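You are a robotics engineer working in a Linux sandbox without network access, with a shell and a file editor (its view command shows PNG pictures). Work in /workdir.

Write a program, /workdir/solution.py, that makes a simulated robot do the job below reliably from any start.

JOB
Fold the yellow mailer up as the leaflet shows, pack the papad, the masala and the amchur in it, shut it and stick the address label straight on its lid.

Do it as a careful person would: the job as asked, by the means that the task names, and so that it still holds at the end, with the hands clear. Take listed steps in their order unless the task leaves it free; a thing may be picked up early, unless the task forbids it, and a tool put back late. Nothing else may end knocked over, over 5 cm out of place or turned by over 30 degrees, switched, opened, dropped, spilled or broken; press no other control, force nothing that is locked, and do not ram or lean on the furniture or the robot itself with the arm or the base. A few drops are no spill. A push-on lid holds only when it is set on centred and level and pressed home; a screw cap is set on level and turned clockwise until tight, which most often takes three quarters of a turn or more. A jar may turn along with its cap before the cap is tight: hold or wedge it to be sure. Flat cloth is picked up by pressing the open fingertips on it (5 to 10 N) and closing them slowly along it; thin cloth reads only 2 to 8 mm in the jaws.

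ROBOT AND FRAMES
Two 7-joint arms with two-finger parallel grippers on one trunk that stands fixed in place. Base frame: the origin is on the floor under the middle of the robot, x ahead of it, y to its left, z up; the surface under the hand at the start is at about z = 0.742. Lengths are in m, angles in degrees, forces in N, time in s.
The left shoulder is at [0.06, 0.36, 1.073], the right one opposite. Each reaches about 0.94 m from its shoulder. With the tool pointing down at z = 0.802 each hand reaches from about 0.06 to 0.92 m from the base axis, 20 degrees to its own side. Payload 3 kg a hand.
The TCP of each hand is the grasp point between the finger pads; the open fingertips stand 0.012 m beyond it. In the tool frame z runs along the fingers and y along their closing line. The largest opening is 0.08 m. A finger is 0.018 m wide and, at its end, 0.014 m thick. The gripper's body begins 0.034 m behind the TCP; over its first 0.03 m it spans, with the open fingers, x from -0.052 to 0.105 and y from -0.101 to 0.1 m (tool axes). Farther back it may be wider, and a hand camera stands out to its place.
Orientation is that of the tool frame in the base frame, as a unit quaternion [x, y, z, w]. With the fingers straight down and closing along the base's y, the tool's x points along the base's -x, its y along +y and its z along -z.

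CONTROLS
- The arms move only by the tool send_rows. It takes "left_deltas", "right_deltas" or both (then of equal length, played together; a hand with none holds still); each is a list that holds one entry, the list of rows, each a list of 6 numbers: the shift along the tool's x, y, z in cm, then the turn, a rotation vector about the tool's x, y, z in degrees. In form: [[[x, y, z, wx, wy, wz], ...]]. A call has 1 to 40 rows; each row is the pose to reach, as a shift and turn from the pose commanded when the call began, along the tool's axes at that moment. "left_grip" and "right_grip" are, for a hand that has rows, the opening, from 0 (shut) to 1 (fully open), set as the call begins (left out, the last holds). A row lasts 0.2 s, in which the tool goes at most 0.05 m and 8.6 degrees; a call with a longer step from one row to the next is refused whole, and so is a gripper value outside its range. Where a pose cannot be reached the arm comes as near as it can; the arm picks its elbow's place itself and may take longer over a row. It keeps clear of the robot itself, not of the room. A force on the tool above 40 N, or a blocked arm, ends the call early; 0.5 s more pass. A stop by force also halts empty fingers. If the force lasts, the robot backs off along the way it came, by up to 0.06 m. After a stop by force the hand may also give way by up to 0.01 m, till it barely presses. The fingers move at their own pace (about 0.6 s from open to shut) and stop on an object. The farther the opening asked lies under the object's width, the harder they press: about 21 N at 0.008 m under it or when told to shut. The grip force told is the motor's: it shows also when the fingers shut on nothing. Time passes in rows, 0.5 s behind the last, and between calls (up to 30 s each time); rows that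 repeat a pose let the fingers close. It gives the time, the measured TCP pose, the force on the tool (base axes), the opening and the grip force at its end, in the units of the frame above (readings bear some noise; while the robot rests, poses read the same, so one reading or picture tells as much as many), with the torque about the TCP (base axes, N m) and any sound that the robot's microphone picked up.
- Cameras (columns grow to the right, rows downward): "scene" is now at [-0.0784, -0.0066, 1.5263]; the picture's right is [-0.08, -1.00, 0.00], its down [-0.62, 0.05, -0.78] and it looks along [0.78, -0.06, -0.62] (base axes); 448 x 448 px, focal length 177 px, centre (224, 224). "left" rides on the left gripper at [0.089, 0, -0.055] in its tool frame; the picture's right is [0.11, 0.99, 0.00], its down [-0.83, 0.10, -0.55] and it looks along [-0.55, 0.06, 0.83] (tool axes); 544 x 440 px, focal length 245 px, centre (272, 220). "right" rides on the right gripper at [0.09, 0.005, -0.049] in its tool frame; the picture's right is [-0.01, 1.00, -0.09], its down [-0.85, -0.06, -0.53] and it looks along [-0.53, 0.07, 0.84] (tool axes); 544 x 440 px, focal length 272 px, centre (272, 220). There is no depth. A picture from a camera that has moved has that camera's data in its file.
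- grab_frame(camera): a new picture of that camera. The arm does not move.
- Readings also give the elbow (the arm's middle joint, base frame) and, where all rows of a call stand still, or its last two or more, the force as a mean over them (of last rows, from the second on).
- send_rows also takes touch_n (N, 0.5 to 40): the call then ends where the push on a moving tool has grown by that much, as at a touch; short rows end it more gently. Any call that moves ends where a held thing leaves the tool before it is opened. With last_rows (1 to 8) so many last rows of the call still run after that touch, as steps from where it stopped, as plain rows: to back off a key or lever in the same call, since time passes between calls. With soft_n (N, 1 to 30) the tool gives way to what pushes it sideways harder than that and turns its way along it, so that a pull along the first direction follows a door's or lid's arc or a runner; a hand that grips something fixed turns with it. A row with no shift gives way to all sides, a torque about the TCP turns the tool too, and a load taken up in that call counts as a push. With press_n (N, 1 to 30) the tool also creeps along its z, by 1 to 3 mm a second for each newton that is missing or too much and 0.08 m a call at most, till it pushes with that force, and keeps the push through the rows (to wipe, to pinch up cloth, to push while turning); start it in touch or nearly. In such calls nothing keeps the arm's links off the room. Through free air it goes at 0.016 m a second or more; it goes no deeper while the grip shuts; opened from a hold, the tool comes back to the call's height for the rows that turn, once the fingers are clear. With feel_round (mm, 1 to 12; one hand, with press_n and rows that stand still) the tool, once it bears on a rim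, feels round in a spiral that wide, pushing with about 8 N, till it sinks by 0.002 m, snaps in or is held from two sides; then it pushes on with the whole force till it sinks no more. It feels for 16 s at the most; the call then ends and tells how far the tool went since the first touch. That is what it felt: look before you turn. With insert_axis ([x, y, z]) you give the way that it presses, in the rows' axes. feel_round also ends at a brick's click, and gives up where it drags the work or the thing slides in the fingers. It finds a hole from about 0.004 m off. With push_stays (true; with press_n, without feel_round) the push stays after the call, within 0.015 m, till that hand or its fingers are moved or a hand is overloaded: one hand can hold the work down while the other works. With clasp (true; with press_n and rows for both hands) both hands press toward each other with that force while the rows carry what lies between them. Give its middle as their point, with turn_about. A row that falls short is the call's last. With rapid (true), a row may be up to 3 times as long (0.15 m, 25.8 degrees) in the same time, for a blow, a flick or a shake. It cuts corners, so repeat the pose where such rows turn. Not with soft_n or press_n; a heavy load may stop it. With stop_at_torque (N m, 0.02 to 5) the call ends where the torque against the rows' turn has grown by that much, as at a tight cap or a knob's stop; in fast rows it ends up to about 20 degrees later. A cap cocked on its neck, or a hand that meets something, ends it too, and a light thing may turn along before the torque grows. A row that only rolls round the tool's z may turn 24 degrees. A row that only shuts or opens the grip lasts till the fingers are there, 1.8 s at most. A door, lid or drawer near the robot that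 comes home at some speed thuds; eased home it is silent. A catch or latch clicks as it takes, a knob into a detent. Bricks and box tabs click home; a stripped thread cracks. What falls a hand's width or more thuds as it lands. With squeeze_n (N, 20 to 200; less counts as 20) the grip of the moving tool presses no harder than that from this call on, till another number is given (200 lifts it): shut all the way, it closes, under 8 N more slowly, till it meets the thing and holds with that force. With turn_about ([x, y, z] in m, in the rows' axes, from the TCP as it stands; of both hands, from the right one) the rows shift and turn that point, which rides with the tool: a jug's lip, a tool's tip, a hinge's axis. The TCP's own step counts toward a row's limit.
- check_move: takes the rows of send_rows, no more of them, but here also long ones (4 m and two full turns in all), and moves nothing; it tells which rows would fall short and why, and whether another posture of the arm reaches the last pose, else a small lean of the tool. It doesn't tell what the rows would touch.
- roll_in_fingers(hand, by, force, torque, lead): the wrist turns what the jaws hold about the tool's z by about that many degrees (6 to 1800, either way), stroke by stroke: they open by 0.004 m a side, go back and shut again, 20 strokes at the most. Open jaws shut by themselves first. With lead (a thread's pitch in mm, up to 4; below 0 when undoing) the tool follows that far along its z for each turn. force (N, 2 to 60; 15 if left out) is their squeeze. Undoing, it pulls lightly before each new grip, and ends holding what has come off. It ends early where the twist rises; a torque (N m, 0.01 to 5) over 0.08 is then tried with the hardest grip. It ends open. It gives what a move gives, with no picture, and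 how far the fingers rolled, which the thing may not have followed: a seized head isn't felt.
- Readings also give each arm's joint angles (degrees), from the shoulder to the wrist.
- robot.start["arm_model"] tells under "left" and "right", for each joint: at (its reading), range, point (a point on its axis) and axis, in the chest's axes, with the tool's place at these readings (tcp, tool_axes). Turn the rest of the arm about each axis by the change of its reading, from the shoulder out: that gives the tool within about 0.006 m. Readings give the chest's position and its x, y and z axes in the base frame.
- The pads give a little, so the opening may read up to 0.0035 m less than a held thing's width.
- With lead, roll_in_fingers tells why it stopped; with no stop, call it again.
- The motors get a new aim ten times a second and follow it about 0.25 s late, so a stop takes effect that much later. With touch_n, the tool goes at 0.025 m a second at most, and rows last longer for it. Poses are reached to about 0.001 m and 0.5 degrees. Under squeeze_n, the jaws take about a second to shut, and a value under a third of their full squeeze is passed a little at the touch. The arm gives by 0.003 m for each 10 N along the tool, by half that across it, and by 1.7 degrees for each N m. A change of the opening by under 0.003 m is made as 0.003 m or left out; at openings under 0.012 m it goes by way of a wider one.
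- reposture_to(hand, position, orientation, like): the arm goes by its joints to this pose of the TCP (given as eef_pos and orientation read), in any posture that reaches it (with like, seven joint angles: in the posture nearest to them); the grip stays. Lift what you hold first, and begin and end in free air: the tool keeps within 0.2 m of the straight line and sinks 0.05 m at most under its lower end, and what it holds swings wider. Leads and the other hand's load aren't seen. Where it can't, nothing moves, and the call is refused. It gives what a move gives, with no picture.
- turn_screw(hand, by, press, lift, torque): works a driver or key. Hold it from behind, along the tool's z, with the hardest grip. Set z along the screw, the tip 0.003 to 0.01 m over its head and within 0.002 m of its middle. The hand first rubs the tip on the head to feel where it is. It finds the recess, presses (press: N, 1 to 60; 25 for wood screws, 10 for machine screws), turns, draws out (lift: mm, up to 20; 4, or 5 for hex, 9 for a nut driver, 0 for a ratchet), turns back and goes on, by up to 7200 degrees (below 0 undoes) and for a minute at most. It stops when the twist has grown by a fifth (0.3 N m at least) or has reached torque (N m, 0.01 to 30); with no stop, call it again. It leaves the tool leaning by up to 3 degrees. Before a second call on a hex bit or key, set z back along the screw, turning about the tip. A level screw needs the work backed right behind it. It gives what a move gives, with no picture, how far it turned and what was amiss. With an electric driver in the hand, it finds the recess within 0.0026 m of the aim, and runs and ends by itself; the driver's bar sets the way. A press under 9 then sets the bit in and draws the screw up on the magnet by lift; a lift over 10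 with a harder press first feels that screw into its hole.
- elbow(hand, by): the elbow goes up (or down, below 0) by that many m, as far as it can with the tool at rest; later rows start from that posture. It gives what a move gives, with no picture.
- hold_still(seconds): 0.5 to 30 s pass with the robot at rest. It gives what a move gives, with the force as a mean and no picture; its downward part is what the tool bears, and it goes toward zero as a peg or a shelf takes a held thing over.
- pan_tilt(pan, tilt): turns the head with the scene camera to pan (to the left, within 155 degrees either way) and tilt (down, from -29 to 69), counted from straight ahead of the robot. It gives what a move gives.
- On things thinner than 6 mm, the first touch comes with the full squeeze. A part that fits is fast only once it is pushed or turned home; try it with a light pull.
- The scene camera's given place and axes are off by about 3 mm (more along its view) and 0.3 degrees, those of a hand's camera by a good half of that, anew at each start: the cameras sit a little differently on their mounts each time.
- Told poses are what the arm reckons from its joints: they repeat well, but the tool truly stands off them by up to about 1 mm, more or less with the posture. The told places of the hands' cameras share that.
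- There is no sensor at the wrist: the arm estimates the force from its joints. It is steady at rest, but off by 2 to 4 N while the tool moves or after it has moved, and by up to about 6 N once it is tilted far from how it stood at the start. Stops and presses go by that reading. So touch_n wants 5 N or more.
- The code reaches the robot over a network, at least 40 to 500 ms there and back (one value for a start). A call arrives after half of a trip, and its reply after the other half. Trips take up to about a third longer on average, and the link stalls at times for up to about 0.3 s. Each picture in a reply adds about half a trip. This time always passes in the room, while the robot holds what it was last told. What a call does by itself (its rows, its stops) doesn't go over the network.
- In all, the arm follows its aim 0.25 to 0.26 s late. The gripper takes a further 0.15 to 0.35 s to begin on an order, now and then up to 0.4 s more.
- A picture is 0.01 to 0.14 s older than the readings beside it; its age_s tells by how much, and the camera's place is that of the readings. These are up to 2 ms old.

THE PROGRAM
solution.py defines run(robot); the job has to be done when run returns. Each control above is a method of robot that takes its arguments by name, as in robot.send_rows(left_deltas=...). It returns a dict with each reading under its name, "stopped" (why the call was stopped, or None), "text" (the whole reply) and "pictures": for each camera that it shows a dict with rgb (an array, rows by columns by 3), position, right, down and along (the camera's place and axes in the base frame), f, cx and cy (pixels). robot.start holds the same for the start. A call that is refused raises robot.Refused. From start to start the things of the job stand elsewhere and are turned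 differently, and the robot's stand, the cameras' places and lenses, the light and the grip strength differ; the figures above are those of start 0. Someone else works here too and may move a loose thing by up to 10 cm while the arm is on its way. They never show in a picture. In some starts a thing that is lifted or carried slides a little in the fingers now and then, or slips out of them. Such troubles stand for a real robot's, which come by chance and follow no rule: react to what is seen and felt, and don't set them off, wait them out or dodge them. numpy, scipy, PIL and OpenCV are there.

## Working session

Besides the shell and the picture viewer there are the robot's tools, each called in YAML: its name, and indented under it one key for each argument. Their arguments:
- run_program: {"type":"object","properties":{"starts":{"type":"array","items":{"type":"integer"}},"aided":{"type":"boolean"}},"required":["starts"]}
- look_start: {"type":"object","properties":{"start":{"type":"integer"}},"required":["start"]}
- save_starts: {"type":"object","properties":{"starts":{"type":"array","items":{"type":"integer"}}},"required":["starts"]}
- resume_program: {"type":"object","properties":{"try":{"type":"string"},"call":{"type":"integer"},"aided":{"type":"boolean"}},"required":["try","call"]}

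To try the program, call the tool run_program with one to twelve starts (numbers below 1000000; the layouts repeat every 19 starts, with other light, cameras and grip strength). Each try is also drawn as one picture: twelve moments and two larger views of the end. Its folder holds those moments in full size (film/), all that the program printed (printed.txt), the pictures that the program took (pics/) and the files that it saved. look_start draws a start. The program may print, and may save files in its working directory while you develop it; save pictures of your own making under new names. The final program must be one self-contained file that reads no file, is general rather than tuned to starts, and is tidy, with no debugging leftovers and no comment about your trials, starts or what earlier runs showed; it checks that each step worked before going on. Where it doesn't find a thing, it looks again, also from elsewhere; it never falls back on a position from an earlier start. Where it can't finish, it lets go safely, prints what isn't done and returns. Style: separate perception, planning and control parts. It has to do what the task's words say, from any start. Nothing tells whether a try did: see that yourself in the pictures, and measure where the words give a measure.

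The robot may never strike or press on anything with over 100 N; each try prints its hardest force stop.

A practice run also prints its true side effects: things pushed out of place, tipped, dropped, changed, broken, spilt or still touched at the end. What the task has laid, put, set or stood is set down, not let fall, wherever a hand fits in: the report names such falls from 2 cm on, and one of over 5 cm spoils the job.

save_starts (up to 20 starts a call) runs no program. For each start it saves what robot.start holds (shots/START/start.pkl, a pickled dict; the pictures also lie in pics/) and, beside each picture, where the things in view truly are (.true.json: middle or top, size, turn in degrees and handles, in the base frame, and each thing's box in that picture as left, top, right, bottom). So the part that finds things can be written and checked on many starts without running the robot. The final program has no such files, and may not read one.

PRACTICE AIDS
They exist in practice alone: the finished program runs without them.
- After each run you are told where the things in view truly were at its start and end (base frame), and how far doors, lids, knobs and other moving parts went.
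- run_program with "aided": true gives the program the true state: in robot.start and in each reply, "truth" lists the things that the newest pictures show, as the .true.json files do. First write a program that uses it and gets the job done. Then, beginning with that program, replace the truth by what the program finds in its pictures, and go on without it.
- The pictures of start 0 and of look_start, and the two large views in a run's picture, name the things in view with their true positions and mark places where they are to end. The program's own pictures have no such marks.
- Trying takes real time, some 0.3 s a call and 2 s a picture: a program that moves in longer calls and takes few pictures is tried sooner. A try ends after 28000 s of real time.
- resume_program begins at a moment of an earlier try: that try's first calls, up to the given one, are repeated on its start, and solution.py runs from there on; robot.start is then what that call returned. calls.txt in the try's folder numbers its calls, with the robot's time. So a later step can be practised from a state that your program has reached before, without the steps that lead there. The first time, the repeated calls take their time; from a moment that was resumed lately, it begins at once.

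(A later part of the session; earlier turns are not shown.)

```bash
cd /workdir && cat src/d_1folds.py; ls runs | tail -12; ls runs/*079*58* | head -20
```

```text
# ======================================================================================
# Planning
# ======================================================================================

BACK_OF_FINGER = JAWS / 2 + FINGER      # from the tool's axis to the back of a wide open finger
SIDE_V = -0.022                         # where along a side wall the fingers work, clear of the lid


def at(block, point, twist=0, lean=(0, 0), offset=(0, 0, 0)):
    """The hand pose for a point of a block's frame. With no twist, the hand's camera is on the block's near side."""
    return tip_pose(block.to_base(point), block.yaw + 90 + twist, rz(block.yaw)[:2, :2] @ lean, offset)


def nudged(block, pose, u=0., v=0., z=0.):
    return shifted(pose, rz(block.yaw) @ (u, v, z))


def between(corners, weights):
    """Evenly spread values from corner to corner, one for each weighted unit of change."""
    values = []
    for start, end in zip(corners, corners[1:]):
        count = math.ceil(np.abs(np.subtract(end, start))[:len(weights)] @ weights)
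        values += list(np.linspace(start, end, max(count, 1) + 1)[1:])
    return values


def measuring_poses(box, hand):
    """Views of the blank from three sides and heights, which also tell how the hand's camera sits."""
    middle = box.to_base((0, 0.05, 0))
    toward = bearing(hand, middle)
    x, y = middle[:2] - 0.04 * np.array(cs(toward))
    return [np.array([x, y, box.z + z, yaw, *(10 * np.array(cs(yaw)))])
            for yaw, z in zip(toward + SIGN[hand] * np.array([-50, 15, 90]), (0.25, 0.13, 0.2))]


def aside_pose(box, hand):
    return np.array([0.42, -0.5 * SIGN[hand], box.z + 0.26, 0, 0, 0])


def watch_pose(box, hand):
    s = SIGN[hand]
    return at(box, (s * 0.18, -0.03, 0.27), s * 55, (-s * 2, 4))


def standby_pose(box, hand):
    return at(box, (SIGN[hand] * 0.23, -0.04, 0.12), SIGN[hand] * 45)


def floor_hold(box, hand, u):
    """Holds the floor down while the other hand raises the front or the back wall."""
    return at(box, (u, 0.015, 0.0045), 0, (0, 15)) if hand == 'left' else at(box, (u, -0.012, CARD), 0, (0, 3))


def crease_hold(box, hand):
    """One finger on the floor, near the back wall, and one on the side panel."""
    return at(box, (SIGN[hand] * (box.length / 2 + 0.026), box.width / 2 - 0.047, CARD))


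def panel_hold(box, hand, twist=70, lean=0):
    s = SIGN[hand]
    return at(box, (s * (box.length / 2 + box.height + 0.03), 0, CARD + lean / 1e4), s * twist, (s * lean, 0))


def wall_hold(box, hand, u, back):
    """One finger on the top edge of the front wall, the hand leaning out of the way."""
    s, v = SIGN[hand], -box.width / 2 - min(box.height * cs(box.get('front'))[0] + 0.002, 0.007)
    return at(box, (s * u, v, box.height), s * 30, (s * 16, -back), (0, s * JAWS / 2, 0))


def pry_pose(box, hinge, out, twist, opening, angle, radius, z=0.):
    """The back of a finger against a panel's free edge, `radius` from its hinge."""
    (c, s), out = cs(angle), np.array(out, float)
    point = (*(hinge + out * (radius * c + CARD / 2 * s)), CARD / 2 * (1 - c) + radius * s + z)
    return at(box, point, twist, -out, (0, -opening / 2 - FINGER, 0))


def front_pry(box):
    return (lambda *where: pry_pose(box, (0.035, -box.width / 2), (0, -1), 90, JAWS, *where)), box.height - 0.0015


def front_pose(box, angle):
    """The back of a finger under the front wall, which stands at this angle."""
    (c, s), radius = cs(angle), box.height - 0.0015
    radius, overlap = (radius, np.clip(radius * s - 0.001, 0, 0.012)) if angle <= 90 else (radius - 0.012, 0)
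    out = radius * c + CARD / 2 * s - 0.0025 * max(c, 0)
    return at(box, (0.06, -box.width / 2 - out, CARD / 2 * (1 - c) + radius * s), 90,
              (np.clip((angle - 10) / 4, 0, 15), 1), (0, -BACK_OF_FINGER, -overlap))


def back_lever(box):
    """The back wall is raised by the far edge of the left wing: that place's u, and its distance from the hinge."""
    return -box.length / 2 - 0.009, box.height + box.width - 0.0175


def back_pry(box):
    u, radius = back_lever(box)
    return (lambda *where: pry_pose(box, (u, box.width / 2), (0, 1), -71, 0, *where)), radius


def back_pose(box, angle):
    (c, s), (u, radius) = cs(angle), back_lever(box)
    radius, overlap = (radius, np.interp(angle, (50, 80), (0.005, 0.014))) if angle <= 90 else (radius - 0.014, 0)
    point = (u, box.width / 2 + radius * c + CARD / 2 * s - 0.0035 * max(c, 0) ** 2,
             max(0.001, CARD / 2 * (1 - c) + radius * s - overlap))
    lean = -np.clip(angle - 8, 0, 25), np.clip((angle - 10) * 0.6, 0, 15) - 1
    return at(box, point, -71 - min(19, angle / 4), lean, (0, -FINGER, 0))


def ear_pose(box, hand, wall, angle):
    """The back of a finger against an ear of the front or back wall."""
    s, t, overlap = SIGN[hand], 1 if wall == 'back' else -1, 0.012
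    out, up = cs(np.interp(angle, (-12, 15), (np.clip(box.get(wall) - 2, 74, 87), 87)))
    upward, inward, sideways = np.array([0, t * out, up]), np.array([0, -t * up, out]), np.array([s, 0., 0.])
    c, sine = cs(angle)
    along, normal = sideways * c + inward * sine, inward * c - sideways * sine
    point = (np.array([s * (box.length / 2 - 0.0033), t * box.width / 2, CARD / 2]) - normal * CARD / 2
             + upward * (0.69 * box.height - 0.0135 - t * 0.0025) + along * (0.45 * box.width - overlap * (angle >= 90)))
    twist = s * t * np.interp(angle, (15, 55), (35, 0))
    lean = np.interp(angle, (15, 55), (30, 22)) * np.array(cs(twist - 90)) * (t > 0)
    return at(box, point, twist, lean, (-t * (0.009 - overlap * (angle < 90)), s * BACK_OF_FINGER, -0.002))


def side_opening(box):
    """The jaws while a side wall is rolled: the outer finger has to come down outside the wall."""
    return max(0.044, box.height - 0.013)


def side_pose(box, hand, hinge, outer=0, curl=0, overlap=0., bite=0., lean=-1):
    """The inner finger at the free edge of a side panel whose outer wall stands at `outer`, its inner wall at
    `curl` to that. The finger first pushes with its back, then with its end, and at last pulls with its pad."""
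    s, slope, radius, pad = SIGN[hand], outer + curl, box.height - 0.002, side_opening(box) / 2
    c, sine = cs(slope)
    if slope <= 90 - lean:
        offset = (0, s * (pad + FINGER), -overlap)
    elif slope <= 180 - lean:
        radius, offset = radius - overlap, (0, s * (pad + FINGER), 0)
    else:
        radius, offset = radius - overlap - FINGER, (0, s * pad, 0)
    u, z = (np.array([hinge - bite, CARD / 2]) + box.height * np.array(cs(outer)) + RIM * np.array(cs(outer + curl / 2))
            + CARD / 2 * np.array([sine, -c]) + radius * np.array([c, sine]))
    return at(box, (s * u, SIDE_V, z), 0, (s * lean, 0), offset)


def side_strokes(box, hand, hinge):
    """Raises the inner panel, then the outer wall under it, and rolls the inner panel over into the box."""
    strokes = [
        [(0, 0, 0, .003, -1), (0, 2, 0, .003, -1), (0, 6, 0, .003, -1), (0, 25, .001, .003, -1),
         (0, 40, .002, .0025, -1), (0, 56, .004, .0015, 14), (0, 78, .013, 0, 16)],
        [(45, 76, .013, 0, 14)], [(90, 76, .013, 0, 8)], [(90, 90, .011, 0, 0)], [(90, 115, .007, 0, 0)],
        [(90, 140, -.002, 0, 0)]]
    strokes = [before[-1:] + stroke for before, stroke in zip([[]] + strokes, strokes)]
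    return [[side_pose(box, hand, hinge, *values) for values in between(stroke, (1 / 6, 1 / 9))] for stroke in strokes]


def lock_pose(box, hand, u, z, lean=0):
    """Astride a double wall, with the palm `z` above it; the lean swings the fingertips outward."""
    return at(box, (u, SIDE_V, box.height + z), 0, (-SIGN[hand] * lean, 0), (0, 0, -0.047))


def wing_pose(box, hand, angle, gap=0.):
    (c, sine), s, radius = cs(angle), SIGN[hand], box.height - 0.017
    point = (s * (box.length / 2 - 0.011 + radius * c + (CARD / 2 + gap) * sine),
             box.width / 2 - 0.002 - radius * sine + (CARD / 2 + gap) * c, box.height + 0.052)
    return at(box, point, 0, (s * 35, -np.interp(angle, (30, 90), (0, 8))),
              (0.008 * np.clip((90 - angle) / 10, -1, 1), s * BACK_OF_FINGER, 0))


def flap_point(box, lid, flap, radius):
    """The v and z of a point on the outside of the tuck flap."""
    (c, s), reach = cs(lid), box.width - 0.0033
    knee = np.array([box.width / 2 - reach * s, box.height + CARD / 2 + reach * c])
    c, s = cs(lid + flap)
    return knee + radius * np.array([-s, c]) + CARD / 2 * np.array([c, s])


def flap_pose(box, lid, flap, above=0.):
    """Shut fingers on the flap's edge, then on its back."""
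    length = 0.9 * box.height
    radius, across = (length, 0.002) if lid + flap <= 90 else (length - 0.016, -FINGER)
    v, z = flap_point(box, lid, flap, radius)
    return at(box, (0.025, v, z + above), 90, (0, -np.interp(lid + flap, (95, 160), (0, 15))), (0, across, 0))


def flap_way(box, *corners):
    return [flap_pose(box, *values) for values in between(corners, (0.2, 0.1))]


def knee_pose(box, lid, flap, opening):
    """The jaws astride the crease between lid and flap, the near pad on the flap."""
    v, z = flap_point(box, lid, flap, 0.032)
    return at(box, (0, v, z), 90, (0, -np.interp(lid, (25, 65), (0, 25))), (0, opening / 2, 0))


def knee_ways(box, wide, narrow):
    """From where lid and flap rest: bends the flap under with wide jaws, then lowers the lid with narrow ones."""
    rest = max(box.get('lid') - 2, 9), min(box.get('flap'), 76)
    bent = np.interp(rest[0], (9, 53), (19, 55))
    return ([knee_pose(box, *angles, wide) for angles in np.linspace(rest, (bent, 117), 8)],
            [knee_pose(box, lid, 120, narrow) for lid in np.linspace(bent + 4, 66, 12)])


def tuck_way(box, opening):
    """Slides the flap down behind the front wall while the far finger brings the lid down."""
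    return [at(box, (0, v - box.width / 2, box.height + z), 90, (0, -lean), (0, opening / 2, 0))
            for lean, v, z in ((22, 0.006, 0.004), (12, -0.001, 0.003), (4, -0.002, 0.003), (0, -0.002, 0.001))]


def stands(box):
    """The work has two stages: on the flat blank, and once its front and back walls stand."""
    return box.get('back') > 60


def working_poses(box):
    """The poses of this stage that take the hands farthest from the mailer, or lowest: (hand, pose, opening)."""
    if not stands(box):
        return [('left', floor_hold(box, 'left', 0), JAWS), ('right', panel_hold(box, 'right', 90, 10), JAWS),
                ('left', nudged(box, back_pose(box, 2), v=0.02), 0),
                *(('right', front_pose(box, angle), JAWS) for angle in (5, 145)),
                *(('left', back_pose(box, angle), 0) for angle in (20, 35, 150))]
    poses = [('right', panel_hold(box, 'right'), JAWS), ('right', flap_pose(box, 2, 0), 0)]
    for hand, s in SIGN.items():
        poses += [(hand, pose, JAWS) for pose in (
            wall_hold(box, hand, 0.07, 18), nudged(box, wing_pose(box, hand, 0, 0.012), u=s * 0.035),
            ear_pose(box, hand, 'back', 20), ear_pose(box, hand, 'back', 140),
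            *(nudged(box, ear_pose(box, hand, wall, angle), u=s * out)
              for wall in ('front', 'back') for angle, out in ((-12, 0.045), (66, 0.07))))]
        poses += [(hand, side_pose(box, hand, box.length / 2, *values), side_opening(box))
                  for values in ((0, 0, 0, -0.007), (0, 56, 0.004, 0, 14))]
    return poses
078_start4
078_start43
079_start57
079_start58
079_start59
079_start60
079_start61
079_start62
079_start63
079_start64
079_start65
079_start66
calls.txt
film
film.png
pics
printed.txt
solution.py
```

View /workdir/runs/079_start58/film.png

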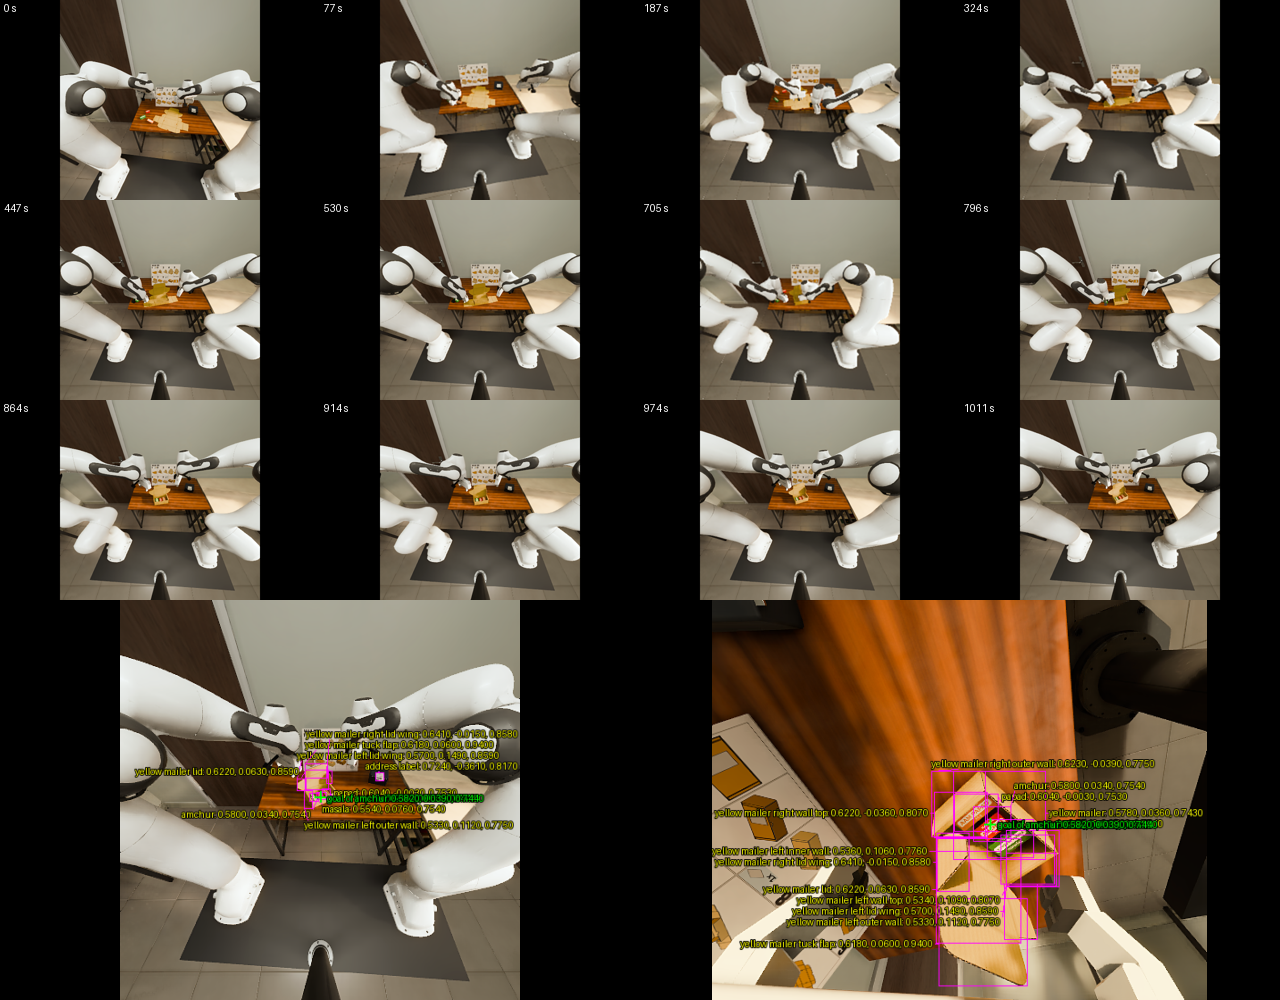

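```bash
cd /workdir && cat runs/079_start58/printed.txt; wc -l runs/079_start58/calls.txt; tail -90 runs/079_start58/calls.txt | cut -c1-200; ls runs/079_start58/pics | tail -30; cat dev/mk.sh
```

```text
While trying to fold in the left wing: found nothing to hold down
While trying to fold in the left wing: found nothing to hold down
While trying to fold in the left wing: found nothing to hold down
Not done: fold in the left wing; fold the flap; shut the lid; turn the box for labelling; take the label; lay the label on the lid; press the label on straight
511 runs/079_start58/calls.txt
422 863.7 s grab_frame
423 864.1 s grab_frame
424 864.5 s grab_frame
425 868.1 s send_rows
426 868.4 s grab_frame
427 868.8 s grab_frame
428 869.2 s grab_frame
429 873.0 s send_rows
430 874.1 s send_rows
431 875.3 s send_rows
432 876.5 s send_rows
433 877.6 s send_rows
434 878.8 s send_rows
435 880.0 s send_rows
436 880.3 s grab_frame
437 880.7 s grab_frame
438 881.2 s grab_frame
439 885.6 s send_rows
440 890.5 s send_rows
441 900.3 s hold_still
442 903.0 s send_rows
443 904.6 s send_rows
444 907.6 s send_rows
445 910.7 s send_rows
446 912.8 s send_rows
447 913.1 s grab_frame
448 913.5 s grab_frame
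449 913.9 s grab_frame
450 919.5 s reposture_to
451 922.8 s reposture_to
452 925.0 s send_rows
453 925.3 s grab_frame
454 925.8 s grab_frame
455 926.1 s grab_frame
456 929.9 s send_rows
457 931.1 s send_rows
458 932.5 s send_rows
459 934.5 s send_rows
460 937.0 s send_rows
461 939.4 s send_rows
462 941.2 s send_rows
463 942.2 s send_rows
464 942.4 s grab_frame
465 942.8 s grab_frame
466 943.2 s grab_frame
467 947.4 s reposture_to
468 949.5 s send_rows
469 949.8 s grab_frame
470 950.2 s grab_frame
471 950.7 s grab_frame
472 954.4 s send_rows
473 955.6 s send_rows
474 956.8 s send_rows
475 958.0 s send_rows
476 959.2 s send_rows
477 960.3 s send_rows
478 961.5 s send_rows
479 963.1 s send_rows
480 965.1 s send_rows
481 967.7 s send_rows
482 970.1 s send_rows
483 972.0 s send_rows
484 973.0 s send_rows
485 973.2 s grab_frame
486 973.6 s grab_frame
487 974.0 s grab_frame
488 978.3 s reposture_to
489 980.8 s send_rows
490 981.1 s grab_frame
491 981.5 s grab_frame
492 981.9 s grab_frame
493 985.7 s send_rows
494 986.9 s send_rows
495 988.0 s send_rows
496 989.3 s send_rows
497 990.5 s send_rows
498 991.7 s send_rows
499 993.1 s send_rows
500 995.0 s send_rows
501 997.7 s send_rows
502 999.9 s send_rows
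503 1001.7 s send_rows
504 1002.7 s send_rows
505 1003.0 s grab_frame
506 1003.4 s grab_frame
507 1003.8 s grab_frame
508 1007.9 s send_rows
509 1008.9 s send_rows
510 1010.1 s send_rows
511 1011.2 s send_rows
501_left.json
501_left.png
502_right.json
502_right.png
503_scene.json
503_scene.png
506_left.json
506_left.png
507_right.json
507_right.png
508_scene.json
508_scene.png
522_left.json
522_left.png
523_right.json
523_right.png
524_scene.json
524_scene.png
527_left.json
527_left.png
528_right.json
528_right.png
529_scene.json
529_scene.png
542_left.json
542_left.png
543_right.json
543_right.png
544_scene.json
544_scene.png
#!/bin/bash
# mk.sh TRUTH FIRST LAST FROM
cd /workdir; (cat src/[a-f]_*.py dev/spy.py; echo "TRUTH,FIRST,LAST,FROM=${1:-0},${2:-0},${3:-99},'$4'"; cat dev/x_job.py $X) > solution.py; python3 -m py_compile solution.py
```

```bash
cd /workdir && cp solution.py tmp/solution_079.py && dev/mk.sh 0 0 99 && cat dev/x_job.py | head -80; cat dev/lg.sh; cat dev/calls.py
```

```text
ANGLE={'front wall':'front','back wall':'back','lid':'lid','tuck flap':'flap'}
for h_ in HANDS: ANGLE.update({f'{h_} {a}':f'{h_}_{b}' for a,b in (('outer wall','outer'),('wall top','rim'),('inner wall','inner'),('front ear','front_ear'),('back ear','back_ear'),('lid wing','wing'))})
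def short(k): return ''.join(w[0] for w in k.split('_')) if '_' in k else k[:2]
_fm=follow_mailer
def follow_mailer(*a):
    global Q
    b,Q=_fm(*a); return b,Q
_fh=find_held_label
def find_held_label(*a):
    b,q=_fh(*a); log(f'  held label {b.x*1000:.1f} {b.y*1000:.1f} {b.yaw:.1f} q{q:.2f}'); return b,q
class Dev(Job):
    def labelled(s):
        r=super().labelled(); l,q=fit_label(s.views[:2],label_place(s.box)); log('  label',(s.box.to_local(l.origin)*1000).round(1),f'{wrap(l.yaw-s.box.yaw):.1f} q{q:.2f}',r); return r
    def track(s,**e):
        prior=s.box; n=s.robot.n
        try: super().track(**e)
        finally:
            with open('tracks.pkl','ab') as f: pickle.dump((n,s.robot.n,vars(prior),e,vars(s.box),{k:v.copy() for k,v in s.arms.mounts.items()}),f)
        T=s.robot.T; b=s.box
        if 'yellow mailer' in T:
            m=T['yellow mailer']; t=b.but(x=m['centre'][0],y=m['centre'][1],yaw=m['yaw'],**{ANGLE[k]:T[k]['now'] for k in ANGLE if k in T and T[k]['n']>n})
            d=(b.to_local(t.origin)*1000)[:2]
            log(f'[{s.robot.n}]',sys._getframe(1).f_code.co_name,f'{d[0]:.1f},{d[1]:.1f},{wrap(t.yaw-b.yaw):.1f} q{Q:.2f}',*(['tilt',m['tilt']] if m['tilt'] else []),*[f'{short(k)}={t.get(k):.0f}/{b.get(k):.0f}' for k in t.angles if k in e or abs(t.get(k)-b.get(k))>4])
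            if TRUTH: s.box=t
        else:
            d=(prior.to_local(b.origin)*1000)[:2]
            log(f'[{s.robot.n}]',sys._getframe(1).f_code.co_name,f'moved {d[0]:.1f},{d[1]:.1f},{wrap(b.yaw-prior.yaw):.1f} q{Q:.2f}',*[f'{short(k)}={b.get(k):.0f}' for k in b.angles if k in e or abs(prior.get(k)-b.get(k))>4])
        return s.box
    def feel_edge(s,*a):
        r=super().feel_edge(*a); log(f'  edge {r*1000:.1f}'); return r
    def feel_table(s,*a):
        r=super().feel_table(*a); log(f'  table {r*1000:.1f}'); return r
    def save(s,i):
        if s.box: pickle.dump(dict(box=vars(s.box),room=[vars(b) for b in vars(s.room).values()],label=vars(s.label),cartons={k:vars(c) for k,c in s.cartons.items()},mounts=s.arms.mounts,stations=s.stations,roll=s.roll,carrier=s.arms.carrier),open(f'state{i}.pkl','wb'))
    def restore(s,f):
        d=pickle.load(open(f,'rb')); s.box=Mailer(**d['box']); s.room=Room(*[Block(**b) for b in d['room']]); s.label=Block(**d['label']); s.cartons={k:Block(**c) for k,c in d['cartons'].items()}; s.stations=d['stations'] if 'stations' in d else np.array([d['station']]*2) if d['station'] is not None else None; s.roll=d.get('roll'); s.arms.carrier=d.get('carrier')
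        for k in d['mounts']: s.arms.mounts[k][:]=d['mounts'][k]
def last_box(run,call):
    f=open(f'/workdir/runs/{run}/tracks.pkl','rb'); b=None
    try:
        while 1:
            t=pickle.load(f)
            if t[1]<=call: b=t[4]
    except EOFError: return Mailer(**b)
def run(robot):
    import traceback
    robot=Spy(robot); job=Dev(robot)
    if FIRST: job.restore(f'/workdir/runs/{FROM}/state{FIRST}.pkl')
    try:
        if 'custom' in globals(): return custom(job)
        for i,a in list(enumerate(job.steps()))[FIRST:LAST]:
            job.save(i); log(f'== {i} @{robot.n} t={job.arms.reply["time"]:.0f}',getattr(a[1],'func',a[1]).__name__); job.attempt(*a)
        job.save(i+1); log(f'== {i+1} @{robot.n} t={job.arms.reply["time"]:.0f} END')
    except (Failed,GaveUp) as e: log('FAILED',e)
    except Exception: log(traceback.format_exc())
#!/bin/bash
# lg.sh RUN START [maxlines]: only the noteworthy log lines
python3 - "$@" <<'P'
import sys,re
L=open(f'/workdir/runs/{sys.argv[1]}_start{sys.argv[2]}/log.txt').read().split('\n'); head=None; o=[]; last=None
for l in L:
    if l.startswith('=='): head=l; 
    big=False; m=re.search(r'\] \w+ (?:moved )?(-?[\d.]+),(-?[\d.]+),(-?[\d.]+)',l)
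    if m: big=max(abs(float(x)) for x in m.groups())>float(sys.argv[4] if len(sys.argv)>4 else 6)
    if ('!!' in l or 'STOP' in l and 'survey' not in l or '##' in l or 'FAILED' in l or big or 'END' in l or 'tilt' in l or 'Error' in l or 'File' in l):
        l=re.sub(r"hand out of reach, row \d+ \(row \d+:","REACH",l).replace("'","").replace('the force on the tool','F')[:125]; k=re.sub(r'[-\d.]+','',l)[:45]
        if k==last: continue
        last=k
        if head and head!=l: o.append(head)
        head=None; o.append(l)
print('---',sys.argv[2]); print('\n'.join(o[:int(sys.argv[3]) if len(sys.argv)>3 else 25]))
P
"""calls.py run first last [hands]"""
import sys,json,glob,pickle
exec(open('/workdir/src/a_geometry.py').read())
d=glob.glob('/workdir/runs/'+sys.argv[1].replace('_','_start'))[0]; a,b=int(sys.argv[2]),int(sys.argv[3]); hs=sys.argv[4] if len(sys.argv)>4 else 'lr'
box=Mailer(**pickle.load(open(max(glob.glob(d+'/state*.pkl'),key=lambda f:int(f.split('state')[-1][:-4])),'rb'))['box']); T={}; last={}
tr=[]
try:
    f=open(d+'/tracks.pkl','rb')
    while 1: tr.append(pickle.load(f))
except Exception: pass
print(f'L/2 {box.length*500:.1f} W/2 {box.width*500:.1f} H {box.height*1000:.1f}')
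for l in open(d+'/raw.jsonl'):
    r=json.loads(l); F={t['name'].replace('yellow mailer ',''):t for t in r.get('truth',[])}; T.update(F)
    if not a<=r['n']<=b or 'left_eef_pos' not in r or r['call']=='grab_frame': continue
    old=[t for t in tr if t[1]<r['n']]
    if old: box=Mailer(**old[-1][4])
    o=f"{r['n']} {r['where'][0]}"
    for h in HANDS:
        if h[0] in hs:
            p=pose_of(np.array(r[h+'_eef_pos']),Rotation.from_quat(r[h+'_orientation']).as_matrix(),0)
            o+=f' {h[0]}:'+','.join(f'{x*1000:.1f}' for x in box.to_local(tip_of(p)))+' F'+','.join(f'{x:.0f}' for x in r[h+'_force']@rz(box.yaw))+f" w{r[h+'_gripper_width']*1000:.1f}/{r[h+'_finger_force']:.0f}"
            if 'j' in hs: o+=' j'+','.join(f'{x:.0f}' for x in r[h+'_joint angles'])
    if 'yellow mailer' in F:
        m=F['yellow mailer']; e=box.to_local(m['centre'])*1000
        if np.abs(e[:2]).max()>1.5 or m['tilt']: o+=f" M{e[0]:.0f},{e[1]:.0f} t{m['tilt']}"
    for k,t in sorted(F.items()):
        if 'now' in t and abs(t['now']-last.get(k,0))>1.5: o+=' '+''.join(w[0] for w in k.replace(' wall','').split())+f"={t['now']:.0f}"; last[k]=t['now']
    print(o+(' STOP' if r['stopped'] else '')+(' CLICK' if 'heard' in r else ''))
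```

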